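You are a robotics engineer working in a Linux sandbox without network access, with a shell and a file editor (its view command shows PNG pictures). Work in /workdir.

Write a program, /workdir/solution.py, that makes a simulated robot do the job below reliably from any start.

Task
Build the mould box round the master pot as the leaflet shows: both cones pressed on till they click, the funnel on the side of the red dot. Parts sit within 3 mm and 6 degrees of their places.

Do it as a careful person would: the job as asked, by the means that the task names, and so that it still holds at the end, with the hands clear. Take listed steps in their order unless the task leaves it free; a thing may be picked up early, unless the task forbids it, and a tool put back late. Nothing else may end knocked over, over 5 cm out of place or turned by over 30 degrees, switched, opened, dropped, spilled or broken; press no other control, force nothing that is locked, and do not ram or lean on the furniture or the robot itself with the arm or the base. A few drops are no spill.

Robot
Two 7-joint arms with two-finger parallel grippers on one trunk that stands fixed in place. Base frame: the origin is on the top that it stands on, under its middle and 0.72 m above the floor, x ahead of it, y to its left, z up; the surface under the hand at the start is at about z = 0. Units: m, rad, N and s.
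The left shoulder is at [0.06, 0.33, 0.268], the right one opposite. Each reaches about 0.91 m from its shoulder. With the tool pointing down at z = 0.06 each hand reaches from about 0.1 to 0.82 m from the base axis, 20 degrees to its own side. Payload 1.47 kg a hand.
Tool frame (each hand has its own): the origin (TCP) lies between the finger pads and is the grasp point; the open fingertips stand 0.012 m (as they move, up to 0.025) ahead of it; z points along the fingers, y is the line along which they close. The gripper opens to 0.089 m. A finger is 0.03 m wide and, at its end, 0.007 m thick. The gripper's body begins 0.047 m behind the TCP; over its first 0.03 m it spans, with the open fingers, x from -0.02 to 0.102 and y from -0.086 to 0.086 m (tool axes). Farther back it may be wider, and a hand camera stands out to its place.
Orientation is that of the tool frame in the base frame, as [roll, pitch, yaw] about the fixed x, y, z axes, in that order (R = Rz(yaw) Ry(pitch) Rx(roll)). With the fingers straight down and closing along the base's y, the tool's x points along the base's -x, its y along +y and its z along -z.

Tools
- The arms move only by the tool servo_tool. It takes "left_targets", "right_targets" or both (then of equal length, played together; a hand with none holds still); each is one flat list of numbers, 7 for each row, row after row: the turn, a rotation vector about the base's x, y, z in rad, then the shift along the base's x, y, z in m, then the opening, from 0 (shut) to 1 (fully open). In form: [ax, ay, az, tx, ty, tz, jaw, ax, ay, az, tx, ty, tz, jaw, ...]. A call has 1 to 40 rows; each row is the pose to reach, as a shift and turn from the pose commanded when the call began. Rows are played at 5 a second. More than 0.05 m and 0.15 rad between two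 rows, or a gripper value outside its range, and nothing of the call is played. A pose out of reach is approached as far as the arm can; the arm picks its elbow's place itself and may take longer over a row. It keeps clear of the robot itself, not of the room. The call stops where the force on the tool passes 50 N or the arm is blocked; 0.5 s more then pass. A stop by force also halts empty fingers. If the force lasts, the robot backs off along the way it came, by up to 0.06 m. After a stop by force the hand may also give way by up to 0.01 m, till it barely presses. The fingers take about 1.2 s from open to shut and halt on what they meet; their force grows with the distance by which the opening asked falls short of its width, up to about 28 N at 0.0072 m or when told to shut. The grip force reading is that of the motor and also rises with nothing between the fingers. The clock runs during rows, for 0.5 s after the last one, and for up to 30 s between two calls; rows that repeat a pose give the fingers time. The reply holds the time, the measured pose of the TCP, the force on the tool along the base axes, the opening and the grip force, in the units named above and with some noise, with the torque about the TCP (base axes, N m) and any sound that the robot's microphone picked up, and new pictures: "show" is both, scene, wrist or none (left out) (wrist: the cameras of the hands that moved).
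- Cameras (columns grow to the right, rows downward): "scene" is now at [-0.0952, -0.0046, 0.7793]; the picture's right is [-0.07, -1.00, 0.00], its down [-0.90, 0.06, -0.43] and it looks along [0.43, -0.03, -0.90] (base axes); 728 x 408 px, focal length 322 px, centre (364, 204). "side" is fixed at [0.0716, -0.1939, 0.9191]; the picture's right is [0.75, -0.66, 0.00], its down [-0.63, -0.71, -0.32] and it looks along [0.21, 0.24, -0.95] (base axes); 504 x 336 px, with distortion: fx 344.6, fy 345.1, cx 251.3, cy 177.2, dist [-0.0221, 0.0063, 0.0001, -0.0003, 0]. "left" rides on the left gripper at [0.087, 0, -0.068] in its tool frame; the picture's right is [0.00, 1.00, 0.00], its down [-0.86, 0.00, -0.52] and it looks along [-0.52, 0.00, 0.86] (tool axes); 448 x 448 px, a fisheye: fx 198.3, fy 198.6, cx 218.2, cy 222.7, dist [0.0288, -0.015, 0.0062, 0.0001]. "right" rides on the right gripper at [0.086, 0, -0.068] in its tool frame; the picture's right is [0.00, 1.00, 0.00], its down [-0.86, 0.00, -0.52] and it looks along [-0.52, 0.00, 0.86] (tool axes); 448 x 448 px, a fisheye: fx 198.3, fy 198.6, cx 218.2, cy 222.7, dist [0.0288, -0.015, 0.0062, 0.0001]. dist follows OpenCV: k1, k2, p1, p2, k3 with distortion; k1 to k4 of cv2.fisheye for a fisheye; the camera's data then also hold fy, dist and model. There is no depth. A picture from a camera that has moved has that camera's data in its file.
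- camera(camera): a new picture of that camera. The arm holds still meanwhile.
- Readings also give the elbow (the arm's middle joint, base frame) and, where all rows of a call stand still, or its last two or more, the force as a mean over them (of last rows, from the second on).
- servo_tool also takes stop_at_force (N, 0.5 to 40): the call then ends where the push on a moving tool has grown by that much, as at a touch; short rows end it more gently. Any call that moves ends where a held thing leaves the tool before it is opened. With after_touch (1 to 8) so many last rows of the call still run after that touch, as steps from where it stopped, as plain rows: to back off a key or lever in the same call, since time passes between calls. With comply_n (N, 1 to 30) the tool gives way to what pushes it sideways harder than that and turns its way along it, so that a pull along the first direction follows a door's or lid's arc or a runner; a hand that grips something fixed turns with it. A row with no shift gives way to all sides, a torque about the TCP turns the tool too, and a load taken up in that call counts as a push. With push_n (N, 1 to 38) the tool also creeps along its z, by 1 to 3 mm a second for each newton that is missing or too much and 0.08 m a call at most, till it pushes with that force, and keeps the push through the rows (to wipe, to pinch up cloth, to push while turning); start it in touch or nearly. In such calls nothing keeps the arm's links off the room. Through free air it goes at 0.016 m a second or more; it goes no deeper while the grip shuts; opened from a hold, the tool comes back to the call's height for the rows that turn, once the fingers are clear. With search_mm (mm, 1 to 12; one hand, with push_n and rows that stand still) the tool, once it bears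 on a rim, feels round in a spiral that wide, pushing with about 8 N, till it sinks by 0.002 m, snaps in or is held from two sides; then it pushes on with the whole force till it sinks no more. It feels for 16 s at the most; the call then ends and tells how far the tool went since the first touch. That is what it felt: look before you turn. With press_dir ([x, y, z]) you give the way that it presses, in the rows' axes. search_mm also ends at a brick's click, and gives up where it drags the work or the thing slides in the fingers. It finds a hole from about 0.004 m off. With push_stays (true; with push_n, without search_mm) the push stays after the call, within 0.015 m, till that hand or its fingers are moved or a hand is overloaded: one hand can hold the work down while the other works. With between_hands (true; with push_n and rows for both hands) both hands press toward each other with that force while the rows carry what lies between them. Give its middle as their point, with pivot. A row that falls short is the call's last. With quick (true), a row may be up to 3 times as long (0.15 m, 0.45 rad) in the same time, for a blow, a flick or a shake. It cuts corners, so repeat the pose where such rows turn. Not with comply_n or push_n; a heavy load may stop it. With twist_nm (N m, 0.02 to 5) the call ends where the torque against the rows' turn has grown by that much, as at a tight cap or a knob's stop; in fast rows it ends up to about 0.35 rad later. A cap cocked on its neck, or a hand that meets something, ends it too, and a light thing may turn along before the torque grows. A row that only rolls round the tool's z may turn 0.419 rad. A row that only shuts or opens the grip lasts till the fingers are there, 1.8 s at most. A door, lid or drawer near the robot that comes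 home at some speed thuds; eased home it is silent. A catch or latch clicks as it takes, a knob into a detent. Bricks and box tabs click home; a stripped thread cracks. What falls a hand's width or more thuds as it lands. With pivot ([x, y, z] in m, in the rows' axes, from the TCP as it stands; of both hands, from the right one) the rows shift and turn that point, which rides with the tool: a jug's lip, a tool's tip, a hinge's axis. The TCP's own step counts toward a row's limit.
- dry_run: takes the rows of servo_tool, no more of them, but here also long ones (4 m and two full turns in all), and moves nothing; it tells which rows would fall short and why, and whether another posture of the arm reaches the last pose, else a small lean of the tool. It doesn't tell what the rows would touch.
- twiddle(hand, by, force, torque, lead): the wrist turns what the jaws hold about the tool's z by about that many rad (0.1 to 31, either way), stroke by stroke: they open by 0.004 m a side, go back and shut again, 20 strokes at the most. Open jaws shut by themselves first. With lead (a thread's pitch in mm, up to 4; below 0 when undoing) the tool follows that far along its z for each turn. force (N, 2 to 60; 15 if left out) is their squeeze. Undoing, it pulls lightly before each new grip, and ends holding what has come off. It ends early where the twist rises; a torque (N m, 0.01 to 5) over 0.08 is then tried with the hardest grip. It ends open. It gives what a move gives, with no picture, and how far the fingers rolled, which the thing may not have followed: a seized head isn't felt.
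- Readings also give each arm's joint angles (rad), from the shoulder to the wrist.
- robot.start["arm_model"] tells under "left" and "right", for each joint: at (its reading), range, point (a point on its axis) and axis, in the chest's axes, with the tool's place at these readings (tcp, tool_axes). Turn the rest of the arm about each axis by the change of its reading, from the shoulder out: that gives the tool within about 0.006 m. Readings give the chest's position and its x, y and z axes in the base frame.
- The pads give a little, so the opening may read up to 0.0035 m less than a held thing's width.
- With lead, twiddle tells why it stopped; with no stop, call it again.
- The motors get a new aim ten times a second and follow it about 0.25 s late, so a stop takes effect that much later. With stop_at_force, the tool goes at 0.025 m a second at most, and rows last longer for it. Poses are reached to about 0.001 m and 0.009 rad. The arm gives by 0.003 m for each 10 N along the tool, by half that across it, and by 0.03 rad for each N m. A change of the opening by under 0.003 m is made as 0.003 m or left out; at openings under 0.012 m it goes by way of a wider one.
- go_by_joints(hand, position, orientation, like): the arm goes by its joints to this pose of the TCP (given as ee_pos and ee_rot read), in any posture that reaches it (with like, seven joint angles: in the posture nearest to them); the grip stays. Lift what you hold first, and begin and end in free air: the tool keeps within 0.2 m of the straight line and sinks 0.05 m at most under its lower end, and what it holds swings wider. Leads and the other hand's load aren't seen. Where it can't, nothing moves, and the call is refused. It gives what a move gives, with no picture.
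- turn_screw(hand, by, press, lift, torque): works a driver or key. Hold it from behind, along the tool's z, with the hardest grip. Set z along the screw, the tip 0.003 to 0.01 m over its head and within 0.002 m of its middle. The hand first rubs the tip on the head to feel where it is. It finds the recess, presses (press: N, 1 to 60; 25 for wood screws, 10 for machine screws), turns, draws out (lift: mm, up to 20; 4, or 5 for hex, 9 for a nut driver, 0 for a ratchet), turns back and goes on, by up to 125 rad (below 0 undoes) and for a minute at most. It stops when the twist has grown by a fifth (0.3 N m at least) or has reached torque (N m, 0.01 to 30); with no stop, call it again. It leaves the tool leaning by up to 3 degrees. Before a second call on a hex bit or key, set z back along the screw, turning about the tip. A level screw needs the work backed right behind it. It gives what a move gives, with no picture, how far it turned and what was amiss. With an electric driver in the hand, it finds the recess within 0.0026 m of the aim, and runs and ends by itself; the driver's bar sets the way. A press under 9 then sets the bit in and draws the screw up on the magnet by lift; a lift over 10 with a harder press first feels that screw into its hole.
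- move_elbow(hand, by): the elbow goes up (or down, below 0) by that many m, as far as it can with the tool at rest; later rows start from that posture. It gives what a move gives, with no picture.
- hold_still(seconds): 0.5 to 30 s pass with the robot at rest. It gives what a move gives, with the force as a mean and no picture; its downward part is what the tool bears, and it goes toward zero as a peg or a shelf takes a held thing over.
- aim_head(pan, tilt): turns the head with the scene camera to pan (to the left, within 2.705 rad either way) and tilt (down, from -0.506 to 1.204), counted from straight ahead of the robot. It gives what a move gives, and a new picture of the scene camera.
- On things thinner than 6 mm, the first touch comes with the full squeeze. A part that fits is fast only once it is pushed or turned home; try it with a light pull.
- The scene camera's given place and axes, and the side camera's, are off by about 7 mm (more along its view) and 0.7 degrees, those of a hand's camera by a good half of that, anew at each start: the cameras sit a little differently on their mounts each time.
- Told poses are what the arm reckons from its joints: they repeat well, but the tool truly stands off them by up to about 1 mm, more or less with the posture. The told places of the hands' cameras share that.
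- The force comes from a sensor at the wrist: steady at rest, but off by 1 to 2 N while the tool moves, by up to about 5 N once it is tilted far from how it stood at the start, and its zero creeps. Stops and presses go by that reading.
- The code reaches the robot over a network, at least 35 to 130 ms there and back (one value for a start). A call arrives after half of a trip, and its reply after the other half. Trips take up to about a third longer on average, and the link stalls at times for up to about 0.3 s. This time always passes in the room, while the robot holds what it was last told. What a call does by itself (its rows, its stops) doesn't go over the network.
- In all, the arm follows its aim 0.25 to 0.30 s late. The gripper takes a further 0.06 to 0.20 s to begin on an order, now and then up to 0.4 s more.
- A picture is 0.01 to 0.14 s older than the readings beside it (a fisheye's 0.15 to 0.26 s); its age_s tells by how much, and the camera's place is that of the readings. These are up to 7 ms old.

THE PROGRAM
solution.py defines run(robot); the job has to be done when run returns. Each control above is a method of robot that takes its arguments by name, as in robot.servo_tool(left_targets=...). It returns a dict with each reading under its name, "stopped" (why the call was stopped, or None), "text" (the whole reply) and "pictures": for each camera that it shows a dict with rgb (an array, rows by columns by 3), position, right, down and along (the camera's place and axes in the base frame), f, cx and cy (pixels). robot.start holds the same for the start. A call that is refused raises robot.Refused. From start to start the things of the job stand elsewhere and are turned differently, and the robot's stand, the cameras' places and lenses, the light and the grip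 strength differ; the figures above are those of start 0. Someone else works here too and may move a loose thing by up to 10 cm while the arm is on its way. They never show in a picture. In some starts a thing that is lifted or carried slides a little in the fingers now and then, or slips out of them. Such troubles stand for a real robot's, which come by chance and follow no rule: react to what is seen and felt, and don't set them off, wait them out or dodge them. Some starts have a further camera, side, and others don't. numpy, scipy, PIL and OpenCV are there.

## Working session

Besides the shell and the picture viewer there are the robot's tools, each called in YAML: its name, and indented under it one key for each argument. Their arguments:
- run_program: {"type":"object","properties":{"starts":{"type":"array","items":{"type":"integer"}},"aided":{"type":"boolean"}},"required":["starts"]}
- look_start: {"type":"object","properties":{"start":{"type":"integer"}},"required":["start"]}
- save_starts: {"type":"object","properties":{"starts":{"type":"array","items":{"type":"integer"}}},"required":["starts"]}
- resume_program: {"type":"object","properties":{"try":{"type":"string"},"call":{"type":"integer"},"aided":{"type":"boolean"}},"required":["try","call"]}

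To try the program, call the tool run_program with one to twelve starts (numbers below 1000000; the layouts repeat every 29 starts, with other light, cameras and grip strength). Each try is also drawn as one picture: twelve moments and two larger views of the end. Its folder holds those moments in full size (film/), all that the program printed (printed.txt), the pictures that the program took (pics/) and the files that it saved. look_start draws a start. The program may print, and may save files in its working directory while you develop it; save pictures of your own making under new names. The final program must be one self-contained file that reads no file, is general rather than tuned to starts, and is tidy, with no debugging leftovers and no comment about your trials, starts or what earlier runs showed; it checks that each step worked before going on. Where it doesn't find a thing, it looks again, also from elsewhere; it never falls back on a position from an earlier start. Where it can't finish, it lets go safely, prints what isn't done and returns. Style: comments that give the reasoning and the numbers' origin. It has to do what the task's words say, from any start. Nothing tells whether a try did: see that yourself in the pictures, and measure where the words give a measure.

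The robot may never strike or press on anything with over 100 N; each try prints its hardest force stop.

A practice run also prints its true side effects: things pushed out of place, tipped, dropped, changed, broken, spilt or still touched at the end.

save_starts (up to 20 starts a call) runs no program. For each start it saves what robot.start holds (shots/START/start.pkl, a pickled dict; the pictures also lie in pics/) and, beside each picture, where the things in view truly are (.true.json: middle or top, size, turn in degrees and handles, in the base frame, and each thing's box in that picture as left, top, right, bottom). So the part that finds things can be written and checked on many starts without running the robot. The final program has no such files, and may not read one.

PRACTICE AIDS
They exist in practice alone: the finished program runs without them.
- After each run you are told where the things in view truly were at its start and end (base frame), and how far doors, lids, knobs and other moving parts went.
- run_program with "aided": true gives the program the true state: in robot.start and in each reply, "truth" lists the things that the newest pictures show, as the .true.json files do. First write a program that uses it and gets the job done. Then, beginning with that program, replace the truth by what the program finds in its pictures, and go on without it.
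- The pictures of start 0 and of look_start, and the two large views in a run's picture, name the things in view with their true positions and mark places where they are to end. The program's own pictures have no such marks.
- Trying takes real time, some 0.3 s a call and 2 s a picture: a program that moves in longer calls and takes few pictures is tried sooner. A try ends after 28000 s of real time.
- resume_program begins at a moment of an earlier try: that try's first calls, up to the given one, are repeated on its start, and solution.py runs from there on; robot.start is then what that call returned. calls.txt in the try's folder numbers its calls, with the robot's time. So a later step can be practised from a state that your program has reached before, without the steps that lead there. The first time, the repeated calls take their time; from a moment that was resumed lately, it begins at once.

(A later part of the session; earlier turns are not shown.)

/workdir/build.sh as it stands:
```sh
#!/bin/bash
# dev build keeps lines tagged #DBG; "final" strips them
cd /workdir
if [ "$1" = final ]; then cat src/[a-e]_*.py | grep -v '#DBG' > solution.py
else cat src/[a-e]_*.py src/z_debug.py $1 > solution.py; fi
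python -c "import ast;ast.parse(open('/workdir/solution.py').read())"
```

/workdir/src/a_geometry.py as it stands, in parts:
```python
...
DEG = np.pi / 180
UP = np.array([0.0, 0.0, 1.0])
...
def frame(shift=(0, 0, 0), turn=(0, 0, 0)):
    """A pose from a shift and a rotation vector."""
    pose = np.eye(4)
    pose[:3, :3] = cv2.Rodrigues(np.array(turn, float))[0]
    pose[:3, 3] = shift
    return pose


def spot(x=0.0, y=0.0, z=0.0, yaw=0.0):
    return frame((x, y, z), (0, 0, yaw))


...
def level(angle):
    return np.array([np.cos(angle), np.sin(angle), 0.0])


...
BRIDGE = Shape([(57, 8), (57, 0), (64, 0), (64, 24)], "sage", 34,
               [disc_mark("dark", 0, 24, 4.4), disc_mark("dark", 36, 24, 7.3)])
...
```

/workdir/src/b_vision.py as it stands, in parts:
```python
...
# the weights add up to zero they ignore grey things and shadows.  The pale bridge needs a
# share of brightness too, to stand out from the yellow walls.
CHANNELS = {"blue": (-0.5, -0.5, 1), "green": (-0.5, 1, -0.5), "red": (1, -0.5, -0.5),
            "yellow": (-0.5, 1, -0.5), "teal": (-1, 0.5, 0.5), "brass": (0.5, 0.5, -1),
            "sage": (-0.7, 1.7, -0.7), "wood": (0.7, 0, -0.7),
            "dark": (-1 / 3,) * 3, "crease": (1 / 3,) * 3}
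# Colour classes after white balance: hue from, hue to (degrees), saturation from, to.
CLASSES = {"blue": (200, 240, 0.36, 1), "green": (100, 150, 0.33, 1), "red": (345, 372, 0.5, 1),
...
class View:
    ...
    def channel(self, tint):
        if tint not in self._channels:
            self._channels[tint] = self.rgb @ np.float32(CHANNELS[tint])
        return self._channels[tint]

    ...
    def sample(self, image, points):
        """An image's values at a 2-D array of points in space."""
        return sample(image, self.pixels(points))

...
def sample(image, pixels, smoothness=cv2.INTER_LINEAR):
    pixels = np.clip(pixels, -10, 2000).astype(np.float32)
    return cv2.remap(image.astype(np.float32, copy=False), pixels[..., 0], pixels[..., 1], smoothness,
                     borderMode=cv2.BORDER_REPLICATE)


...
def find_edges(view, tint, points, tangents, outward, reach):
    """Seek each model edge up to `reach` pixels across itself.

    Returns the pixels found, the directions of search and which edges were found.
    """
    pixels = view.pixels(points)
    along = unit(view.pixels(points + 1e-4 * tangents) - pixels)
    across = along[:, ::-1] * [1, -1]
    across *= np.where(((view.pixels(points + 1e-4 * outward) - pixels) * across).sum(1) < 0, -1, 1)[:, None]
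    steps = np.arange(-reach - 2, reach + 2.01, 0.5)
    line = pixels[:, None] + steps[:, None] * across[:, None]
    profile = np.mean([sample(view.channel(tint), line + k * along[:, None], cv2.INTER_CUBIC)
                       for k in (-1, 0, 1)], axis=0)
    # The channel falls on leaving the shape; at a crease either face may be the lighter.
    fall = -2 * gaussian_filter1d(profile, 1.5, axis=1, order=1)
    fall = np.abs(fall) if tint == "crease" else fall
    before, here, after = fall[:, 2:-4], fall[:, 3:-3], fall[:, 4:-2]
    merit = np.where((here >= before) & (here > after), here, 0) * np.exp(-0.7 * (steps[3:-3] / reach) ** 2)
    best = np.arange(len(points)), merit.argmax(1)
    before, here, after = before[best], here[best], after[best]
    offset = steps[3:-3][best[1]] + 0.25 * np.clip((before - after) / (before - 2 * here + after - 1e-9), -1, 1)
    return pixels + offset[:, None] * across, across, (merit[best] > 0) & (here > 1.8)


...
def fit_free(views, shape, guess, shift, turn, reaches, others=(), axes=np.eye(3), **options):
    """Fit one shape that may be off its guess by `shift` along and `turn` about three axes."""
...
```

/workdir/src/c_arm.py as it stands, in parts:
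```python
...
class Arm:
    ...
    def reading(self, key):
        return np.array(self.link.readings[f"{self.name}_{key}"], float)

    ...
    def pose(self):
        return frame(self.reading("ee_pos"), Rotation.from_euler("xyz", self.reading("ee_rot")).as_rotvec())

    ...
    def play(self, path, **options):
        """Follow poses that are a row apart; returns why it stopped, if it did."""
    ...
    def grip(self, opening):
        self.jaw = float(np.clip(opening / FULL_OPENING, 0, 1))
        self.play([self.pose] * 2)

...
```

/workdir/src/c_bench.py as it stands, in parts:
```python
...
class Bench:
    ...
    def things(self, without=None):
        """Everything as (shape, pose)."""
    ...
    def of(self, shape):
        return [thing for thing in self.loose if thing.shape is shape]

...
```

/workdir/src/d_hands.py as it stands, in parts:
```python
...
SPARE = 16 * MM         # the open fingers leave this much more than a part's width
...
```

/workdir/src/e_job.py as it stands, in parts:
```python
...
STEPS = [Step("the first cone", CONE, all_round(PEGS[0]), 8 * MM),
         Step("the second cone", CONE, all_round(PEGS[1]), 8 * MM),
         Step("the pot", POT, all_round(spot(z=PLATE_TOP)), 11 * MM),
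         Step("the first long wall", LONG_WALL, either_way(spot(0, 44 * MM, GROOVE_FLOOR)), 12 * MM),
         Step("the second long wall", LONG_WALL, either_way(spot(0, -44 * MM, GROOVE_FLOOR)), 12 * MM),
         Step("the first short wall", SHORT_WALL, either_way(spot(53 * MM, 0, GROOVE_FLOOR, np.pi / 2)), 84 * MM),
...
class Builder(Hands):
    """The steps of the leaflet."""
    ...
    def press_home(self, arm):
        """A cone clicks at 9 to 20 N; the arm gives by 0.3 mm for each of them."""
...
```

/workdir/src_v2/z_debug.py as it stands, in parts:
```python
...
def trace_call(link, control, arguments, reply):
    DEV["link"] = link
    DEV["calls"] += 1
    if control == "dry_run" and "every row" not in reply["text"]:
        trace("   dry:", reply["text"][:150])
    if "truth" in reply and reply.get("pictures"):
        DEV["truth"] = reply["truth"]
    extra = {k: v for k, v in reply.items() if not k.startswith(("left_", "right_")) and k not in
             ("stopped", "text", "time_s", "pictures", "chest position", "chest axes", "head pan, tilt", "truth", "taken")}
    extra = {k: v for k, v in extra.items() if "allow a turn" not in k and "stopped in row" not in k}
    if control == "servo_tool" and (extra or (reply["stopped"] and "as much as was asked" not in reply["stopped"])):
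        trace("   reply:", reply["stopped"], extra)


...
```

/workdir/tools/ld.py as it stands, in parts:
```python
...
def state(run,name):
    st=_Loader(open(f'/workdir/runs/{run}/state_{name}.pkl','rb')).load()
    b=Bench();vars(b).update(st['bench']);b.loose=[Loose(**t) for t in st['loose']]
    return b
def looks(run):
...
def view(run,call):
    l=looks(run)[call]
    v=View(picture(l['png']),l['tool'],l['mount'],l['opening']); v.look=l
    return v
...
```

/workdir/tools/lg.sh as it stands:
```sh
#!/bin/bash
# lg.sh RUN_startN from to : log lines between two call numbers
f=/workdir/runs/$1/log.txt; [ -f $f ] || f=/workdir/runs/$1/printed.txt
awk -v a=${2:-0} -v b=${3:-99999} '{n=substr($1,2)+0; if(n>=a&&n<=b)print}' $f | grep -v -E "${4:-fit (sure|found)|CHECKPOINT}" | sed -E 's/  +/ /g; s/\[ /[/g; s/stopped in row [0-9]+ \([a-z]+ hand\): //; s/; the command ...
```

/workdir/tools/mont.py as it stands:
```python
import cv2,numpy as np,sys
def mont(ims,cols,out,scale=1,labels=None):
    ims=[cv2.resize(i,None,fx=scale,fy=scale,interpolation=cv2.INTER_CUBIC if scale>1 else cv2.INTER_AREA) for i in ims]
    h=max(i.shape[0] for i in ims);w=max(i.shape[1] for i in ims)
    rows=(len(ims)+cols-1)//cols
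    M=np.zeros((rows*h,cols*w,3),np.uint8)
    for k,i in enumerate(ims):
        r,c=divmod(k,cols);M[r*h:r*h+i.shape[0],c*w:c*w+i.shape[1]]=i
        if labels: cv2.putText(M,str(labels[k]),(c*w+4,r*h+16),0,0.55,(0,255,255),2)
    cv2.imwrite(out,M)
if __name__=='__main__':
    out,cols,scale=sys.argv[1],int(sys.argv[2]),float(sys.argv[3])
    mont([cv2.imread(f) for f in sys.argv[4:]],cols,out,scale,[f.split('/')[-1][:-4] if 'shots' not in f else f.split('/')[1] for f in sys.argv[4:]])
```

```bash
cd /workdir && sed -i 's/if "allow a turn" not in k and "stopped in row" not in k}/if "allow a turn" not in k and "stopped in row" not in k and "stops so far" not in k}/' src/z_debug.py && sed -i "/reply: None {'stops so far': '[^']*'}$/d; s/{'stops so far': '[^']*'}/{}/" runs/025_start4/log.txt && X="fit (sure|found|plate)|CHECKPOINT|dry:|picks|reply: stopped in row.*as much as" && W=190 tools/lg.sh 025_start4 0 100 "$X" | head -40; echo ...; W=170 tools/lg.sh 025_start4 380 1100 "$X" | head -70
```

```text
[4 12s] unwind left [-0.988 0.581 -1.168 1.255 0.531 1.625 -0.305]
[9 25s] unwind right [-0.958 0.616 -1.243 1.26 0.585 1.644 -0.335]
[11 27s] scene [338. 48. 0.] yaw-90.0 lean0.0 [338. 260.2 0. ] yaw-91.1 lean0.0 [517.7 154.9 0. ] yaw-2.5 lean0.0
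[27 64s] calibrated left 3 [336.7 50.2 0. ] yaw-89.5 lean0.0 [1.8 -1.3 9.4 -2. 0.9 -4.2 -2.2 5.7 4. ] 0.83
[51 130s] calibrated right 3 [336.8 49.7 0. ] yaw-89.9 lean0.0 [-1.7 2.8 1.5 3.2 -0. 3. -3.9 -4.1 -1.4] 0.91
[51 130s] rack [338.2 264.5 0. ] yaw-89.5 lean0.0 0.45
[51 130s] map POT[450 -9] l0 y-8 g2 e[0 1 0] | BRIDGE[357 -144] l0 y16 g1 e[0 -1 0] | CONE[493 -196] l95 y128 g0 | CONE[453 -135] l95 y139 g0 | FUNNEL[82 -63] l0 y-166 g0 | PIN[111 -218] l90
[51 130s] ===== the first cone
[58 154s] map BRIDGE[356 -143] l0 y-164 g1 e[-1 0 0] | FUNNEL[78 -60] l0 y166 g0 | CONE[492 -194] l95 y11 g1 e[-1 0 0] | CONE[452 -134] l95 y-30 g2 e[-1 0 0] | HOLDER[328 -220] l0 y-177 g0 ;
[60 154s] plan right cost 4.3 pick [462 -140 27] h-30 t-5 open 31 place [322 54 56] h-15 t66 refused 0
[70 170s] gripped 15.6 of 15; off [0.2 0.9 -1. ] F [0.2 0. 0.5]
[74 181s] put down True [-0. 0. -0.6]
[79 186s] map CONE[492 -194] l95 y11 g2 e[-1 0 0] | PIN[113 -225] l90 y-177 g0 | POT[461 55] l0 y9 g1 e[1 0 0] | BRIDGE[356 -144] l0 y16 g1 e[-1 -1 0] | CONE[331 51] l0 y-15 g2 e[0 0 -1] | H
[82 198s] unwind right [-2.534 1.079 1.864 1.196 -1.182 1.993 0.571]
[85 201s] plan right cost 1.6 pick [331 51 57] h-15 t0 open 31 place [364 14 47] h-45 t-0 refused 0
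[96 222s] gripped 15.2 of 15; off [-0.7 0.9 0.1] F [0.1 0.2 0.1]
...
[383 601s] gripped 6.0 of 6; off [-0.3 -0.6 -0.6] F [0.1 0.4 0.2]
[388 608s] fit held: x [-0.4 0.1 -1.5 -6.4 -10.1 -3.9 -0. ] swell -0.2 merit 0.81 n 97
[391 610s] fit held: x [-0.3 0.1 -1.6 -6. -9.1 -3.7 -0. ] swell -0.3 merit 0.78 n 97
[395 619s] DEPTH SHORT_WALL 3 N [0. 0.2 10.6]
[396 621s] DEPTH SHORT_WALL 10 N [0.9 -0.3 1.6]
[401 626s] fit seated: x [0.3 -0.1 -0.7 -0.5 -0.1 5.1] swell 0.2 merit 0.85 n 99
[401 626s] ===== the bridge
[405 630s] map FUNNEL[95 -47] l0 y73 g0 | BRIDGE[357 -142] l0 y16 g2 e[0 1 0] | PIN[111 -225] l90 y-169 g0 | HOLDER[313 -220] l0 y1 g1 ; all: BFHP
[407 630s] plan left cost 1.4 pick [357 -142 31] h16 t-0 open 50 place [337 50 103] h-90 t0 refused 0
[417 645s] gripped 34.0 of 34; off [-0.6 0.7 0.4] F [0.4 -0.3 1.2]
[420 649s] reply: the held thing left the tool{}
[420 649s] TROUBLE it slipped
[423 652s] map BRIDGE[370 -74] l0 y-173 g0 | FUNNEL[77 -62] l0 y173 g0 | PIN[113 -225] l90 y-164 g0 | HOLDER[312 -221] l0 y1 g1 ; all: BFFHP
[431 676s] map BRIDGE[375 -77] l0 y-172 g0 | FUNNEL[90 -59] l0 y170 g0 | PIN[117 -219] l90 y-157 g0 | HOLDER[313 -220] l0 y0 g1 ; all: BFHP
[446 715s] unwind left [-2.56 0.983 1.737 1.201 -1.047 1.909 0.534]
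[452 730s] tumbled: [0.31 0.13 0.13 0.35 0.23 0.19 0.19 0.2 0.21 0.25 0.23 0.21 0.14 0.25 0.2 0.14] [366 -61 18] x[0.99 0.12 0. ] z[0.12 -0.99 0. ]
[452 730s] fit tumbled: x [0.2 1.1 -3.4 31.6 -50.7 -21.5] swell -0.6 merit 0.35 n 471
[452 730s] TROUBLE it could not be made out
[455 738s] map BRIDGE[366 -74] l0 y-172 g0 ; all: BFHP
[463 758s] map PIN[115 -243] l90 y139 g0 | BRIDGE[366 -82] l0 y-171 g0 | FUNNEL[81 -66] l0 y-160 g0 ; all: BFHP
[498 769s] map FUNNEL[81 -52] l0 y121 g0 | PIN[115 -237] l90 y153 g1 e[0 0 0] ; all: BFHP
[523 775s] reply: None {'left hand out of reach, approached as far as the arm can': 'row 7 (row 7: the arm would meet the other arm; short by 0.005 m and 0.0 rad)', 'stop
[532 778s] reply: None {'left hand out of reach, approached as far as the arm can': 'row 1 (row 1: the arm would meet the other arm; short by 0.005 m and 0.0 rad)', 'stop
[539 785s] map ; all: BFHP
[542 795s] unwind left [-2.578 0.803 1.508 1.225 -0.82 1.768 0.449]
[548 807s] map ; all: BFHP
[552 812s] map ; all: BFHP
[556 816s] map BRIDGE[369 -69] l0 y7 g1 e[1 4 -5] ; all: BFHP
[560 822s] map FUNNEL[75 -57] l0 y146 g0 | HOLDER[311 -220] l0 y-180 g1 ; all: BFHP
[560 822s] TROUBLE it was not found
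[563 823s] map FUNNEL[76 -57] l0 y147 g0 ; all: BFHP
[567 830s] map FUNNEL[93 -58] l0 y169 g0 | HOLDER[313 -221] l0 y-180 g1 ; all: BFHP
[579 843s] tumbled: [0.35 0.12 0.12 0.31 0.26 0.13 0.13 0.3 0.31 0.28 0.26 0.33 0.17 0.19 0.16 0.16] [366 -61 18] x[0.99 0.13 0.01] z[0.13 -0.99 0.06]
[579 843s] fit tumbled: x [-0.1 -0.2 -0.7 -13.7 -27.6 0. ] swell -1.0 merit 0.35 n 479
[579 843s] TROUBLE it could not be made out
[582 852s] map BRIDGE[366 -74] l0 y-172 g0 ; all: BFHP
[590 872s] map BRIDGE[367 -81] l0 y-171 g0 | FUNNEL[81 -66] l0 y-160 g0 ; all: BFHP
[625 883s] map FUNNEL[81 -52] l0 y121 g0 | PIN[115 -237] l90 y152 g1 e[0 0 0] ; all: BFHP
[650 889s] reply: None {'left hand out of reach, approached as far as the arm can': 'row 6 (row 6: the arm would meet the other arm; short by 0.003 m and 0.0 rad)', 'stop
[659 891s] reply: None {'left hand out of reach, approached as far as the arm can': 'row 1 (row 1: the arm would meet the other arm; short by 0.005 m and 0.0 rad)', 'stop
[666 899s] map ; all: BFHP
[670 903s] map ; all: BFHP
[674 907s] map ; all: BFHP
[678 912s] map BRIDGE[368 -68] l0 y-173 g1 e[0 5 -5] ; all: BFHP
[682 917s] map FUNNEL[75 -57] l0 y146 g0 | HOLDER[311 -220] l0 y-180 g1 ; all: BFHP
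[682 917s] TROUBLE it was not found
[685 919s] map ; all: BFHP
[689 925s] map FUNNEL[93 -58] l0 y169 g0 | HOLDER[313 -220] l0 y-180 g1 ; all: BFHP
[701 939s] tumbled: [0.32 0.15 0.14 0.34 0.27 0.11 0.12 0.27 0.17 0.17 0.17 0.17 0. 0.17 0.15 0. ] [366 -61 18] x[0.99 0.13 0. ] z[0.13 -0.99 0.06]
[701 939s] fit tumbled: x [0.4 0.9 -1.7 -29. -45.5 -18.7] swell -1.1 merit 0.34 n 479
[701 939s] TROUBLE it could not be made out
[704 947s] map BRIDGE[366 -74] l0 y-172 g0 ; all: BFHP
[712 967s] map BRIDGE[368 -81] l0 y-171 g0 | FUNNEL[81 -66] l0 y-160 g0 ; all: BFHP
[747 978s] map FUNNEL[81 -53] l0 y121 g0 | PIN[115 -237] l90 y153 g1 e[0 0 0] ; all: BFHP
[772 984s] reply: None {'left hand out of reach, approached as far as the arm can': 'row 5 (row 5: the arm would meet the other arm; short by 0.004 m and 0.0 rad)', 'stop
[781 986s] reply: None {'left hand out of reach, approached as far as the arm can': 'row 1 (row 1: the arm would meet the other arm; short by 0.005 m and 0.0 rad)', 'stop
[788 994s] map ; all: BFHP
[792 998s] map ; all: BFHP
[796 1002s] map ; all: BFHP
[800 1007s] map BRIDGE[369 -69] l0 y7 g1 e[1 4 -5] ; all: BFHP
[804 1012s] map FUNNEL[75 -57] l0 y147 g0 | HOLDER[311 -220] l0 y0 g1 ; all: BFHP
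[804 1012s] TROUBLE it was not found
[807 1014s] map HOLDER[311 -220] l0 y1 g1 ; all: BFHP
[811 1020s] map FUNNEL[94 -58] l0 y168 g0 | HOLDER[313 -220] l0 y-180 g1 ; all: BFHP
[823 1034s] tumbled: [0.34 0.13 0.13 0.29 0.29 0.14 0.15 0.29 0.21 0.14 0.16 0.21] [366 -62 18] x[0.99 0.13 -0. ] z[0.13 -0.99 0.05]
[823 1034s] fit tumbled: x [0. -0.4 -3. -0.8 -69.3 -4.2] swell -1.2 merit 0.34 n 479
[823 1034s] TROUBLE it could not be made out
[826 1042s] map BRIDGE[366 -74] l0 y-172 g0 ; all: BFHP
[834 1062s] map BRIDGE[366 -82] l0 y-171 g0 | FUNNEL[82 -66] l0 y-160 g0 ; all: BFHP
[869 1073s] map FUNNEL[81 -53] l0 y121 g0 | PIN[115 -237] l90 y151 g1 e[0 0 0] ; all: BFHP
```

```bash
cd /workdir && grep -n "50 N" runs/025_start4/log.txt | head -3 | cut -c1-260; W=200 tools/lg.sh 025_start4 96 235 "fit (sure|found|plate|held)|CHECKPOINT|dry:|picks|reply: stopped in row.*as much as|map" | head -30; ls runs/025_start4/fit_0452*; python tools/mont.py view/m.png 4 1 runs/025_start4/fit_0452*
```

```text
57:[166 321s]    reply: stopped in row 2 (right hand): the force on the tool passed its limit at 50 N (the readings are from after the stop); the commanded pose is now the measured one {}
240:[523 775s]    reply: None {'left hand out of reach, approached as far as the arm can': 'row 7 (row 7: the arm would meet the other arm; short by 0.005 m and 0.0 rad)', 'stops so far': '1, the hardest at 50 N'}
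249:[532 778s]    reply: None {'left hand out of reach, approached as far as the arm can': 'row 1 (row 1: the arm would meet the other arm; short by 0.005 m and 0.0 rad)', 'stops so far': '1, the hardest at 50 N'}
[96 222s] gripped 15.2 of 15; off [-0.7 0.9 0.1] F [0.1 0.2 0.1]
[108 234s] DEPTH CONE 3 N [-1.1 0.7 2.3]
[109 235s] press 15 False [-4.6 -0.1 9.3]
[110 237s] reply: None {'heard': 'snap'}
[110 237s] press 20 True [-10.8 -3.6 20.7]
[115 241s] fit seated: x [-0.4 -0.1 0.2 0.5 -0.4 -0. ] swell 0.1 merit 0.96 n 35
[115 241s] ===== the second cone
[120 254s] plan right cost 4.7 pick [503 -192 27] h11 t-5 open 31 place [322 54 56] h-15 t66 refused 0
[130 272s] gripped 15.6 of 15; off [0.2 0. 0. ] F [0.2 -0.2 0.4]
[134 286s] put down True [-0. -0.6 0.5]
[141 290s] plan right cost 1.6 pick [342 45 57] h138 t-0 open 31 place [310 86 47] h135 t-0 refused 0
[151 306s] gripped 15.2 of 15; off [0.4 -0.7 -0.6] F [-0.1 -0.2 -0.2]
[163 316s] DEPTH CONE 3 N [0.7 -1. 2.5]
[164 318s] press 15 False [-0.6 -7. 11.2]
[165 320s] reply: None {'heard': 'snap'}
[165 320s] press 20 True [-3. -11.2 20. ]
[166 321s] reply: the force on the tool passed its limit at 50 N (the readings are from after the stop){}
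[170 324s] fit seated: x [0.6 -0. 0.3 -1.4 -0.4 -0. ] swell 0.1 merit 0.96 n 35
[170 324s] ===== the pot
[172 324s] plan right cost 0.9 pick [460 55 37] h140 t0 open 67 place [337 50 53] h135 t0 refused 0
[182 340s] gripped 51.2 of 51; off [0.1 0.1 -0.4] F [0. -0.2 -0.2]
[194 352s] DEPTH POT 3 N [0.5 -0.5 0.2]
[199 357s] fit seated: x [-0.2 0.2 0.1 -8.2 -3.2 -0. ] swell 0.3 merit 0.80 n 99
[199 357s] ===== the first long wall
[201 357s] plan right cost 2.0 pick [311 264 86] h90 t0 open 22 place [381 50 86] h90 t0 refused 0
[211 372s] gripped 6.0 of 6; off [0.1 -0.5 0.2] F [0.1 -0.2 0. ]
[223 384s] DEPTH LONG_WALL 3 N [0.6 0.5 10.4]
[224 386s] DEPTH LONG_WALL 10 N [0.3 0.5 10.3]
[231 392s] DEPTH LONG_WALL 3 N [0.9 -0.4 0.2]
runs/025_start4/fit_0452_042_tumbled.jpg
runs/025_start4/fit_0452_043_tumbled.jpg
runs/025_start4/fit_0452_044_tumbled.jpg
runs/025_start4/fit_0452_045_tumbled.jpg
```

View /workdir/view/m.png

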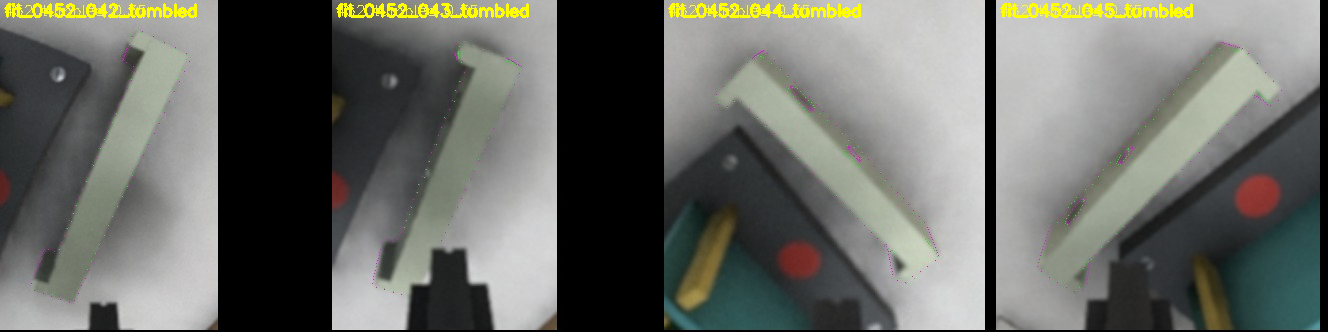

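```bash
cd /workdir && cat > exp/press.py <<'EOF'
@guarded
def run(robot):
    b = Builder(robot); arm = b.arms[1]; arm.jaw = 0.0
    z0 = arm.pose[:3, 3].copy()
    real = b.link.call
    def call(control, **k):
        r = real(control, **k)
        rows = np.reshape(k["right_targets"], (-1, 7))
        print(np.round(rows[-1, 3:] * 1000, 1), len(rows), "->", np.round((arm.pose[:3, 3] - z0) * 1000, 1), arm.reading("force"), arm.opening, (r["stopped"] or "")[:90], r.get("heard"))
        return r
    b.link.call = call
    print(z0)
    b.press_home(arm)
    arm.grip(arm.opening + SPARE)
    arm.play([arm.pose] * 2)
EOF
./build.sh exp/press.py
```

```text
(no output)
```

resume_program:
  try: "025_start4"
  call: 163
  aided: true

```text
start 4: the program ran to its end; ended at 322 s after 4 calls; force stops 0; side effects: none; picture: runs/027_start4/film.png
truly, at the start (base frame, m): master pot middle [0.45, -0.01, 0.024], turned 166.0 degrees; long wall middle [0.257, 0.265, 0.046], turned -90.0 degrees; short wall middle [0.367, 0.265, 0.046], turned -90.0 degrees; long wall middle [0.312, 0.265, 0.046], turned -90.0 degrees; short wall middle [0.422, 0.265, 0.046], turned -90.0 degrees; pouring bridge middle [0.357, -0.143, 0.012], turned 16.0 degrees; weight pin middle [0.115, -0.237, 0.01], turned -119.0 degrees; small funnel middle [0.087, -0.061, 0.021], turned 163.0 degrees; register cone middle [0.453, -0.134, 0.007], turned -30.0 degrees; register cone middle [0.493, -0.194, 0.007], turned 11.0 degrees; mould box leaflet middle [0.604, 0.153, 0.128], turned -91.0 degrees
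truly, at the end (base frame, m): master pot middle [0.46, 0.055, 0.024], turned 168.0 degrees; long wall middle [0.257, 0.265, 0.046], turned -90.0 degrees; short wall middle [0.367, 0.265, 0.046], turned -90.0 degrees; long wall middle [0.312, 0.265, 0.046], turned -90.0 degrees; short wall middle [0.422, 0.265, 0.046], turned -90.0 degrees; pouring bridge middle [0.357, -0.143, 0.012], turned 16.0 degrees; weight pin middle [0.115, -0.237, 0.01], turned -119.0 degrees; small funnel middle [0.087, -0.061, 0.021], turned 163.0 degrees; register cone middle [0.364, 0.014, 0.026], turned 147.0 degrees; register cone middle [0.31, 0.086, 0.026], turned -52.0 degrees; mould box leaflet middle [0.604, 0.153, 0.128], turned -91.0 degrees
[0.3108 0.0845 0.0487]
[ 0.   0.  -7.5  0. ] 4 -> [ 0.2  0.3 -2.8] [-0.6 -7.  11.2] 0.0152  None
[ 0.2  0.3 -5.3  0. ] 6 -> [ 0.4  0.1 -3.8] [ -2.9 -11.3  20. ] 0.0152  snap
[  0.2  -0.2   9.  351.7] 2 -> [-0.2  0.8 -3.5] [ 0.3 -0.1 -0.2] 0.0312  None
[  0.    0.    0.  351.7] 2 -> [-0.1  0.7 -3.5] [ 0.3 -0.1 -0.4] 0.0312  None
finished, real 409s
```

```bash
cd /workdir && X="fit (sure|found|plate|held)|CHECKPOINT|dry:|reply: stopped in row.*as much as" && W=200 tools/lg.sh 025_start2 120 330 "$X" | head -50; grep "dry:" runs/025_start2/log.txt | sed -E 's/.*dry: //; s/[0-9.]+/N/g' | cut -c1-110 | sort | uniq -c | sort -rn | head -5
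```

```text
[120 246s] map POT[429 -206] l0 y116 g0 | BRIDGE[141 -200] l0 y-127 g1 e[-1 -5 0] | FUNNEL[185 15] l0 y12 g1 e[2 -2 0] | CONE[148 123] l95 y-148 g2 e[1 0 0] ; all: BCFHPP
[120 246s] 12 picks
[122 246s] plan right cost 5.0 pick [138 117 27] h-148 t-5 open 31 place [298 39 56] h135 t66 refused 0
[132 264s] gripped 15.7 of 15; off [-0.7 0.1 -0.4] F [0.5 0.6 0.3]
[136 273s] put down True [-0.2 -0.4 -0.9]
[141 277s] map FUNNEL[182 15] l0 y-16 g1 e[-1 -2 0] | CONE[292 45] l0 y-10 g2 e[-1 0 -1] ; all: BCFHPP
[141 277s] 192 picks
[143 277s] plan right cost 1.6 pick [292 45 57] h140 t-0 open 31 place [260 85 47] h135 t-0 refused 0
[153 293s] gripped 15.1 of 15; off [-0.1 0.5 0.7] F [0.2 0.5 0.3]
[156 296s] TROUBLE it slipped
[157 297s] reply: the held thing left the tool{}
[160 302s] map HOLDER[261 -225] l0 y0 g1 | BRIDGE[142 -200] l0 y-127 g1 e[0 -5 0] | FUNNEL[183 15] l0 y10 g1 e[0 -2 0] | CONE[234 135] l95 y-68 g1 e[1 -1 0] ; all: BCFHPP
[164 306s] map POT[423 -205] l0 y121 g0 | BRIDGE[140 -204] l0 y-127 g1 e[-2 -9 0] | FUNNEL[183 14] l0 y8 g1 e[0 -3 0] | CONE[234 136] l95 y-66 g1 e[1 0 0] ; all: BCFHPP
[176 321s] tumbled: [0.31 0.26 0.42 0.52 0.56 0.37] [229 145 26] h114 t-85
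[176 321s] fit tumbled: x [-0.3 0.2 1.4 -0.2 -0. -0.6] swell -0.0 merit 0.65 n 147
[176 321s] map CONE[233 136] l95 y-66 g2 e[0 0 2] ; all: BCFHPP
[176 321s] 16 picks
[178 321s] plan right cost 4.6 pick [238 125 43] h-66 t-5 open 31 place [297 40 56] h135 t66 refused 0
[188 341s] gripped 15.1 of 15; off [-0.4 0.7 -0.2] F [-0.1 0.3 0.3]
[191 347s] reply: the held thing left the tool{'heard': 'thud'}
[191 347s] TROUBLE it slipped
[194 350s] map FUNNEL[182 16] l0 y5 g1 e[-1 -1 0] | POT[424 -205] l0 y-10 g1 e[-1 -1 0] | PIN[396 -112] l90 y2 g2 e[0 -1 0] | HOLDER[261 -221] l0 y-180 g1 ; all: BFHPP
[217 373s] map BRIDGE[143 -195] l0 y-127 g2 e[1 0 0] | FUNNEL[184 18] l0 y1 g1 e[1 1 0] | CONE[166 -215] l95 y115 g1 e[2 0 0] ; all: BCFHPP
[273 415s] unwind right [0.576 -0.969 -1.419 1.206 -1.035 1.895 0.527]
[290 457s] tumbled: [0.45 0.45 0.43 0.48 0.46 0.5 0.41 0.46] [170 -224 9] h-65 t-85
[290 457s] fit tumbled: x [-0.2 -0.1 1. 2.2 1.1 0.9] swell -0.4 merit 0.75 n 148
[290 457s] map CONE[165 -215] l95 y115 g2 e[1 0 1] ; all: BCFHPP
[290 457s] 0 picks
[290 457s] no plan: refused 0
[290 457s] 30 picks
[323 476s] no plan: refused 10
[323 476s] TROUBLE no way to take it was found
[328 493s] map CONE[165 -214] l95 y115 g2 e[1 1 0] | HOLDER[250 -220] l0 y0 g1 ; all: BCFHPP
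[328 493s] 0 picks
[328 493s] no plan: refused 0
[328 493s] 0 picks
[328 493s] no plan: refused 0
[328 493s] TROUBLE no way to take it was found
     63 right hand would fall short: row N, N (row N: joint N, N at its end (N is at the shoulder); short by N m and N
     36 left hand would fall short: row N, N, N, N (row N: the arm would meet the other arm; short by N m and N rad; a
     17 left hand would fall short: row N, N, N, N, N (row N: the arm would meet the other arm; short by N m and N rad
     16 left hand would fall short: row N, N, N (row N: the arm would meet the other arm; short by N m and N rad; anot
     15 left hand would fall short: row N (row N: the arm would meet the robot's body; short by N m and N rad; another
```

```bash
cd /workdir && grep "fit final" runs/025_start21/log.txt runs/025_start14/log.txt | cut -d']' -f2- | sed -E 's/  +/ /g'; X="fit (sure|found|plate)|CHECKPOINT|dry:|picks|reply: stopped in row.*as much as"; W=200 tools/lg.sh 025_start21 195 222 "$X"; W=200 tools/lg.sh 025_start14 400 470 "$X"
```

```text
 fit final: x [ 0.5 -0.3 0. -18. -64.8 -0.4] swell 0.2 merit 0.64 n 57
 fit final: x [-1.5 0.1 1.3 18.1 17.7 -0. ] swell 0.7 merit 0.49 n 34
 fit final: x [ 0.6 -0.3 4.2 -27.3 11.3 0.2] swell 0.2 merit 0.70 n 122
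 fit final: x [ 0. 0.1 0.4 -7.6 -6.6 -1.4] swell -0.3 merit 0.75 n 177
 fit final: x [-0.3 -0.1 -0.5 -7. 6.1 -0.9] swell -0.3 merit 0.74 n 168
 fit final: x [ 0.1 -0.5 -0.2 -26. -2.2 -3.6] swell -0.1 merit 0.69 n 139
 fit final: x [-0.1 0.9 -1.1 -0.4 -3.4 -1.6] swell 0.0 merit 0.69 n 151
 fit final: x [ 0.2 -0.1 0. -6.1 4.8 1.6] swell 0.1 merit 0.79 n 194
 fit final: x [ 0.4 0.5 0.6 -9.3 -15.1 0.1] swell -0.8 merit 0.73 n 126
 fit final: x [-0.2 -0.4 0.6 1. 12. 0.4] swell -0.3 merit 0.72 n 172
 fit final: x [ 0.3 -0.2 1.6 -45.2 -36.2 -0. ] swell -0.2 merit 0.62 n 56
 fit final: x [-1.5 -0.5 1.6 5.3 25.9 -0.1] swell 1.0 merit 0.44 n 32
 fit final: x [ 0.7 0. 3.3 -20.6 42.2 -0.2] swell -0.1 merit 0.60 n 128
 fit final: x [ 0.1 -0.3 0.1 8.7 0.4 0.6] swell -0.3 merit 0.81 n 182
 fit final: x [ 0.1 -0.4 0.5 3.1 6.1 -1.3] swell -0.4 merit 0.76 n 172
 fit final: x [ -0.2 -1.8 -0.6 -39.3 9.5 -0.7] swell -0.1 merit 0.77 n 142
 fit final: x [ 0.1 -0.5 -0.5 -15.9 -2.2 -5.5] swell -0.1 merit 0.69 n 147
 fit final: x [-0.4 0.3 0.2 3.9 13.1 3. ] swell -0.0 merit 0.81 n 194
 fit final: x [-0.6 0.4 -0.2 -7.5 7.5 -0.1] swell -0.7 merit 0.77 n 126
 fit final: x [-0.2 0.1 -0.2 10.6 7.6 -0.1] swell -0.2 merit 0.79 n 173
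[202 295s] gripped 6.0 of 6; off [-0.3 0.6 0.1] F [0.4 0.3 -0.1]
[207 301s] fit held: x [0.6 0.7 0. -1.8 2.4 -0.9 0. ] swell -0.1 merit 0.76 n 111
[210 303s] fit held: x [0.6 0.7 -0.1 -1.8 3.2 -1.2 -0. ] swell -0.1 merit 0.73 n 111
[214 308s] DEPTH LONG_WALL 3 N [0.7 -0.2 0.2]
[219 312s] fit seated: x [3.3 0.1 -0.2 3.9 8.5 22.8] swell 0.6 merit 0.38 n 148
[219 312s] TROUBLE it is not seen in its place
[222 313s] map LONG_WALL[335 17] l0 y91 g0 ; all: BFHLP
[401 634s] fit held: x [-0.2 -0.6 0.1 -0. -2.7 -0.8 0. ] swell -0.8 merit 0.58 n 29
[405 640s] DEPTH PIN 3 N [-0.1 0.1 1.1]
[410 644s] fit seated: x [-1. 0.6 -1. -5.9 1.2 -0. ] swell -0.6 merit 0.77 n 42
[410 644s] ===== the funnel
[412 644s] plan right cost 1.2 pick [442 -119 51] h-4 t-0 open 56 place [337 -136 135] h-60 t-0 refused 0
[417 658s] TROUBLE the fingers touched something on the way to it
[420 662s] map FUNNEL[465 -74] l65 y-125 g1 e[0 1 1] ; all: FH
[424 669s] map FUNNEL[464 -74] l65 y-125 g1 e[-1 1 1] ; all: FH
[436 684s] tumbled: [0.75 0.25 0.21 0. ] [475.8 -58.6 5.5] yaw-125.1 lean65.7
[436 684s] fit tumbled: x [0.3 0.1 -0.4 10.3 -6.7 0.8] swell -0.2 merit 0.85 n 329
[436 684s] map FUNNEL[465 -74] l66 y-125 g2 e[0 1 0] ; all: FH
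[436 684s] no plan: refused 0
[441 701s] plan left cost 3.1 pick [460 -80 34] h-125 t25 open 56 place [159 -20 34] h-140 t25 refused 0
[452 722s] gripped 38.4 of 40; off [0.1 -0. -0.3] F [-0.3 0.2 -0.1]
[456 731s] put down True [0. -0.3 -0.7]
[461 735s] map FUNNEL[165 -16] l65 y-140 g2 e[1 0 1] ; all: FH
[463 735s] plan left cost 3.2 pick [153 -27 35] h-140 t-10 open 56 place [340 -124 128] h-105 t55 refused 0
```

```bash
cd /workdir && cat tools/ld.py && cat tools/merits.py && ls runs
```

```text
import sys,json,glob,time,pickle,os
sys.path[:0]=['/workdir','/workdir/tools']
import solution as S
from solution import *
from solution import _Loader
S.trace=lambda *w: print(*w)
def picture(png):
    d=json.load(open(png[:-4]+'.json'));d['rgb']=cv2.imread(png)[...,::-1].copy()
    return d
def state(run,name):
    st=_Loader(open(f'/workdir/runs/{run}/state_{name}.pkl','rb')).load()
    b=Bench();vars(b).update(st['bench']);b.loose=[Loose(**t) for t in st['loose']]
    return b
def looks(run):
    out=[]
    with open(f'/workdir/runs/{run}/looks.pkl','rb') as f:
        while True:
            try: out.append(_Loader(f).load())
            except EOFError: break
    pngs=sorted(p for p in glob.glob(f'/workdir/runs/{run}/pics/*.png') if ('left' in p or 'right' in p) and '/000_' not in p)
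    pngs.sort(key=lambda p:int(os.path.basename(p).split('_')[0]))
    for l,p in zip(out,pngs): l['png']=p
    return {l['calls']:l for l in out}
def view(run,call):
    l=looks(run)[call]
    v=View(picture(l['png']),l['tool'],l['mount'],l['opening']); v.look=l
    return v
def tile(v,things,matches=(),size=400,pad=25):
    im=np.clip(v.rgb,0,255).astype(np.uint8)[...,::-1]
    P=np.vstack([v.pixels(carry(p,e[1])) for s,p in things for e in s.edges(carry(inverse(p),v.eye))])
    lo=np.maximum(P.min(0)-pad,0).astype(int);hi=np.minimum(P.max(0)+pad,v.size).astype(int)
    sc=size/max(hi-lo)
    im=cv2.resize(im[lo[1]:hi[1],lo[0]:hi[0]],None,fx=sc,fy=sc,interpolation=cv2.INTER_CUBIC)
    F=[m[3][m[5]] for m in matches if m[0] is v]
    for pts,c in ((np.vstack(F) if F else [],(0,255,0)),(P,(255,0,255))):
        for q in pts: cv2.circle(im,tuple(int(a) for a in np.round((q-lo+.5)*sc-.5)),1,c,-1)
    out=np.zeros((size,size,3),np.uint8); out[:im.shape[0],:im.shape[1]]=im[:size,:size]
    return out
def save(tiles,path='/workdir/view/m.png',cols=4):
    h=max(t.shape[0] for t in tiles); w=max(t.shape[1] for t in tiles)
    im=np.zeros((h*((len(tiles)-1)//cols+1),w*min(cols,len(tiles)),3),np.uint8)
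    for i,t in enumerate(tiles): im[i//cols*h:i//cols*h+t.shape[0],i%cols*w:i%cols*w+t.shape[1]]=t
    cv2.imwrite(path,im)
def bgr(v): return np.ascontiguousarray(np.clip(v.rgb,0,255).astype(np.uint8)[...,::-1])
import sys,glob,re,collections,numpy as np
M=collections.defaultdict(list)
for pat in sys.argv[1:]:
  for f in glob.glob(f'/workdir/runs/{pat}_start*/log.txt'):
    step='prep'
    for l in open(f):
        if '=====' in l: step=' '.join(l.split()[-2:] if 'wall' in l else l.split()[-1:])
        m=re.search(r'fit (found|held|seated|plate|tumbled|handed): .*merit ([\d.]+)',l)
        if m: M[step,m.group(1)].append(float(m.group(2)))
for k in sorted(M):
    if k[1]!='plate': v=np.sort(M[k]); print(k,len(v),v[:5],'med',np.median(v))
002_start1
004_start0
005_start0
006_start0
007_start0
008_start0
009_start0
010_start0
011_start0
012_start0
013_start0
014_start0
015_start0
016_start1
016_start2
016_start3
016_start4
016_start5
016_start6
016_start7
016_start8
017_start0
018_start1
018_start2
018_start3
018_start4
018_start5
018_start6
018_start8
019_start21
019_start4
019_start8
020_start4
021_start0
021_start4
022_start0
022_start4
023_start0
023_start4
024_start0
025_start14
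025_start18
025_start2
025_start21
025_start23
025_start4
026_start1
026_start20
027_start4
```

```bash
cd /workdir && cat > /tmp/t1.py <<'EOF'
from tools.ld import *
import re
def test(name,views,pose,others,**k):
    out=[]
    for label,ch in (('sage',(-0.7,1.7,-0.7)),('chroma',(-1,2,-1)),('g-b',(0,1.2,-1.2)),('mid',(-0.6,1.9,-1.2))):
        CHANNELS['sage']=ch
        for v in views: v._channels={}
        f=fit_free(views,BRIDGE,pose,others=others,**k)
        out.append(f"{label} {f.merit:.2f} {np.round(f.x[:3]*1000,1)}")
    print(name,' | '.join(out).replace('  ',' '))
run='025_start4'; L=looks(run); b=state(run,'built7')
calls=[c for c in L if 428<c<=452]; print(calls)
views=[view(run,c) for c in calls]
R=np.array([level(7*DEG),UP,level(-83*DEG)]).T
pose=frame((0.368,-0.073,0.017),Rotation.from_matrix(R).as_rotvec())@frame(-BRIDGE.middle)
others=[t for t in b.things() if t[0] is not BRIDGE]
for p in (pose,pose@spot(yaw=np.pi)):
    test('side',views,p,others,shift=0.003,turn=0.03,reaches=[6,4,3,2])
for v in views: test('side1',[v],pose,others,shift=(0.003,0.003,0),turn=(0,0,0.01),reaches=[7,4,3,3])
for run in sorted(os.path.basename(p) for p in glob.glob('runs/018_*')+glob.glob('runs/025_*')):
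    txt=open(f'runs/{run}/log.txt').read()
    if '===== the bridge' not in txt: continue
    part=txt.split('===== the bridge')[1].split('=====')[0]
    m=re.search(r'\[(\d+) \d+s\]\s+fit found',part)
    b=state(run,'built7'); th=b.of(BRIDGE)[0]; v=view(run,int(m.group(1)))
    test(run,[v],th.pose,b.things(without=th),shift=(0.005,0.005,0),turn=(0,0,0.05),reaches=[10,7,4,3,3])
    m=re.search(r'\[(\d+) \d+s\]\s+fit seated',part)
    if m:
        v=view(run,int(m.group(1)))
        test('  seated',[v],b.plate@STEPS[7].seats[0],b.things(without=th),shift=0.001,turn=0.01,reaches=[4,3,2],creases=True)
EOF
PYTHONPATH=/workdir python /tmp/t1.py
```

```text
Traceback (most recent call last):
  File "/tmp/t1.py", line 1, in <module>
    from tools.ld import *
  File "/workdir/tools/ld.py", line 3, in <module>
    import solution as S
  File "/workdir/solution.py", line 17, in <module>
    import cv2
ModuleNotFoundError: No module named 'cv2'
```

```bash
cd /workdir && echo $PYTHONPATH; sed -i '1i import sys; sys.path.insert(0,"/workdir")' /tmp/t1.py && python /tmp/t1.py
```

```text
[431, 439, 443, 452]
side sage 0.37 [-0.1 0.3 0.5] | chroma 0.49 [-0.2 0.1 0.5] | g-b 0.50 [-0.2 0.1 0.3] | mid 0.46 [-0.2 0.1 0.5]
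side sage 0.33 [-0.1 0.4 0.6] | chroma 0.44 [-0.2 0.2 0.3] | g-b 0.46 [-0.3 0.2 0.1] | mid 0.42 [-0.2 0.2 0.4]
side1 sage 0.44 [ 0.1 0.6 -0. ] | chroma 0.68 [-0.4 0.6 0. ] | g-b 0.69 [-0.4 0.6 0. ] | mid 0.54 [-0.3 0.6 0. ]
side1 sage 0.39 [ 0.2 -1.5 0. ] | chroma 0.60 [-0.1 -0.2 0. ] | g-b 0.55 [-0.2 -0.2 0. ] | mid 0.52 [-0.1 -0.1 0. ]
side1 sage 0.41 [-0.3 0.6 0. ] | chroma 0.48 [-0.5 0.3 0. ] | g-b 0.52 [-0.6 0.3 0. ] | mid 0.48 [-0.5 0.3 0. ]
side1 sage 0.37 [0.5 0.3 0. ] | chroma 0.59 [0.3 0. 0. ] | g-b 0.61 [ 0.2 -0.  0. ] | mid 0.60 [0.3 0.1 0. ]
018_start1 sage 0.69 [ 0.5 -0.4 -0. ] | chroma 0.71 [ 0.4 -0.4 0. ] | g-b 0.71 [ 0.3 -0.4 -0. ] | mid 0.72 [ 0.4 -0.4 0. ]
  seated sage 0.87 [-0.4 -0.6 -0.1] | chroma 0.62 [-0.5 -0.7 0.1] | g-b 0.56 [-0.2 -0.3 -0.3] | mid 0.71 [-0.4 -0.6 -0.1]Traceback (most recent call last):
  File "/tmp/t1.py", line 26, in <module>
    b=state(run,'built7'); th=b.of(BRIDGE)[0]; v=view(run,int(m.group(1)))
                                                              ^^^^^^^
AttributeError: 'NoneType' object has no attribute 'group'
```

```bash
cd /workdir && sed -i 's/^    b=state(run,.built7.); th=/    if not m: continue\n&/' /tmp/t1.py && python /tmp/t1.py | tail -n +10
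```

```text
018_start3 sage 0.67 [-2.5 0.7 -0. ] | chroma 0.65 [-2.5 0.5 -0. ] | g-b 0.66 [-2.5 0.6 -0. ] | mid 0.68 [-2.5 0.5 -0. ]
  seated sage 0.71 [ 0.3 1.1 -0. ] | chroma 0.53 [0.3 1.3 0.3] | g-b 0.62 [ 0.3 0.9 -0.3] | mid 0.67 [0.3 1.1 0. ]
018_start4 sage 0.74 [-0.6 1.1 -0. ] | chroma 0.70 [-0.5 1.1 -0. ] | g-b 0.72 [-0.5 1.1 -0. ] | mid 0.74 [-0.5 1.1 -0. ]
  seated sage 0.72 [-0.3 0.2 0.1] | chroma 0.49 [-0.5 0.  0.3] | g-b 0.53 [-0.7 0.4 -0.1] | mid 0.58 [-0.3 0.2 0.1]
018_start5 sage 0.89 [-0.8 0.5 -0. ] | chroma 0.85 [-0.9 0.4 -0. ] | g-b 0.85 [-0.9 0.4 -0. ] | mid 0.89 [-0.8 0.5 -0. ]
  seated sage 0.77 [-0.6 0.4 -0.3] | chroma 0.66 [-0.7 0.5 -0.1] | g-b 0.66 [-0.5 0.6 0. ] | mid 0.82 [-0.6 0.5 -0.1]
018_start6 sage 0.72 [-1.7 0.8 -0. ] | chroma 0.70 [-1.7 0.7 -0. ] | g-b 0.72 [-1.7 0.7 -0. ] | mid 0.73 [-1.7 0.8 -0. ]
  seated sage 0.85 [-0.6 0.2 -0. ] | chroma 0.66 [-0.7 0.2 0.1] | g-b 0.62 [-0.8 0.2 0.1] | mid 0.82 [-0.6 0.2 0. ]
018_start8 sage 0.71 [-0.8 -0. -0. ] | chroma 0.62 [-0.7 -0.1 -0. ] | g-b 0.66 [-0.7 -0.  0. ] | mid 0.68 [-0.7 -0. -0. ]
  seated sage 0.25 [ 0.5 0.1 -0.1] | chroma 0.24 [ 0.2 0.6 -0.9] | g-b 0.23 [ 0.4 0.1 -0.6] | mid 0.27 [ 0.1 0.8 -1. ]
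025_start14 sage 0.32 [-6.1 -3.3 0. ] | chroma 0.36 [-5.7 -3.  0. ] | g-b 0.33 [-5.1 -2.4 0. ] | mid 0.36 [-5.8 -3.1 0. ]
  seated sage 0.84 [-0.3 -0.4 0. ] | chroma 0.64 [-0.3 -0.4 -0.1] | g-b 0.51 [-0.7 -1.1 1.3] | mid 0.69 [-0.3 -0.5 0.3]
025_start21 sage 0.79 [0.7 1.8 0. ] | chroma 0.79 [0.7 1.8 0. ] | g-b 0.79 [0.6 1.8 0. ] | mid 0.80 [0.7 1.8 0. ]
  seated sage 0.71 [ 0.  0.2 -0. ] | chroma 0.60 [0. 0.4 0.4] | g-b 0.69 [-0.  0.1 -0. ] | mid 0.73 [0. 0.2 0.1]
025_start4 sage 0.74 [-0.3 0.6 -0. ] | chroma 0.71 [-0.3 0.6 -0. ] | g-b 0.73 [-0.3 0.5 -0. ] | mid 0.74 [-0.3 0.6 -0. ]
```

```bash
cd /workdir && python - <<'EOF'
s=open('src/b_vision.py').read()
old=s[s.index("    profile = np.mean([sample(view.channel(tint)"):s.index("    before, here, after = fall[:, 2:-4]")]
new='''    profiles = [np.mean([sample(view.channel(name), line + k * along[:, None], cv2.INTER_CUBIC)
                         for k in (-1, 0, 1)], axis=0) for name in {tint, IN_SHADE.get(tint, tint)}]
    # The channel falls on leaving the shape; at a crease either face may be the lighter.
    fall = (-2 * gaussian_filter1d(profiles, 1.5, axis=2, order=1)).max(0)
    fall = np.abs(fall) if tint == "crease" else fall
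'''
s=s.replace(old,new)
s=s.replace('''# share of brightness too, to stand out from the yellow walls.''','''# share of brightness too, to stand out from the yellow walls, but none on its shaded faces.''')
s=s.replace('''"sage": (-0.7, 1.7, -0.7), "wood": (0.7, 0, -0.7),''','''"sage": (-0.7, 1.7, -0.7), "olive": (-0.3, 1.2, -0.9), "wood": (0.7, 0, -0.7),''')
s=s.replace('''# Colour classes after''','''IN_SHADE = {"sage": "olive"}
# Colour classes after''')
open('src/b_vision.py','w').write(s)
s=open('/tmp/t1.py').read()
s=s.replace("(('sage',(-0.7,1.7,-0.7)),('chroma',(-1,2,-1)),('g-b',(0,1.2,-1.2)),('mid',(-0.6,1.9,-1.2)))","(('sage',(-0.7,1.7,-0.7)),('chroma',(-1,2,-1)),('g-b',(0,1.2,-1.2)),('olive',(-0.3,1.2,-0.9)))").replace("CHANNELS['sage']=ch","CHANNELS['olive']=ch").replace("{np.round(f.x[:3]*1000,1)}","")
open('/tmp/t1.py','w').write(s)
EOF
./build.sh && python /tmp/t1.py; grep -A25 "===== the bridge" runs/018_start8/log.txt | grep -E "seated|TROUBLE|held" | cut -c1-150
```

```text
[431, 439, 443, 452]
side sage 0.37 | chroma 0.50 | g-b 0.50 | olive 0.49 
side sage 0.33 | chroma 0.45 | g-b 0.47 | olive 0.45 
side1 sage 0.44 | chroma 0.63 | g-b 0.62 | olive 0.56 
side1 sage 0.39 | chroma 0.61 | g-b 0.56 | olive 0.56 
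side1 sage 0.41 | chroma 0.51 | g-b 0.53 | olive 0.48 
side1 sage 0.37 | chroma 0.60 | g-b 0.62 | olive 0.62 
018_start1 sage 0.69 | chroma 0.74 | g-b 0.77 | olive 0.76 
  seated sage 0.87 | chroma 0.87 | g-b 0.87 | olive 0.87 
018_start3 sage 0.67 | chroma 0.69 | g-b 0.71 | olive 0.71 
  seated sage 0.71 | chroma 0.73 | g-b 0.74 | olive 0.74 
018_start4 sage 0.74 | chroma 0.74 | g-b 0.75 | olive 0.74 
  seated sage 0.72 | chroma 0.72 | g-b 0.72 | olive 0.72 
018_start5 sage 0.89 | chroma 0.89 | g-b 0.89 | olive 0.89 
  seated sage 0.77 | chroma 0.86 | g-b 0.87 | olive 0.87 
018_start6 sage 0.72 | chroma 0.74 | g-b 0.75 | olive 0.74 
  seated sage 0.85 | chroma 0.87 | g-b 0.86 | olive 0.87 
018_start8 sage 0.71 | chroma 0.72 | g-b 0.73 | olive 0.72 
  seated sage 0.25 | chroma 0.27 | g-b 0.28 | olive 0.26 
025_start14 sage 0.32 | chroma 0.35 | g-b 0.36 | olive 0.36 
  seated sage 0.84 | chroma 0.83 | g-b 0.84 | olive 0.84 
025_start21 sage 0.79 | chroma 0.80 | g-b 0.80 | olive 0.80 
  seated sage 0.71 | chroma 0.77 | g-b 0.78 | olive 0.78 
025_start4 sage 0.74 | chroma 0.73 | g-b 0.75 | olive 0.75 
[366 482s]    fit held: x [ 0.4 -0.2 -0.1  0.9  8.2 -6.6 -0. ] swell 0.1 merit 0.30 n 146
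[369 484s]    fit held: x [  0.3   0.4   0.3  -0.9  24.6 -17.    0. ] swell 0.1 merit 0.30 n 144
[378 493s]    fit seated: x [  0.5   0.1  -0.1 -14.7   0.4   3.8] swell -0.1 merit 0.25 n 146
[378 493s] TROUBLE it is not seen in its place
[401 535s] TROUBLE no way to take it was found
```

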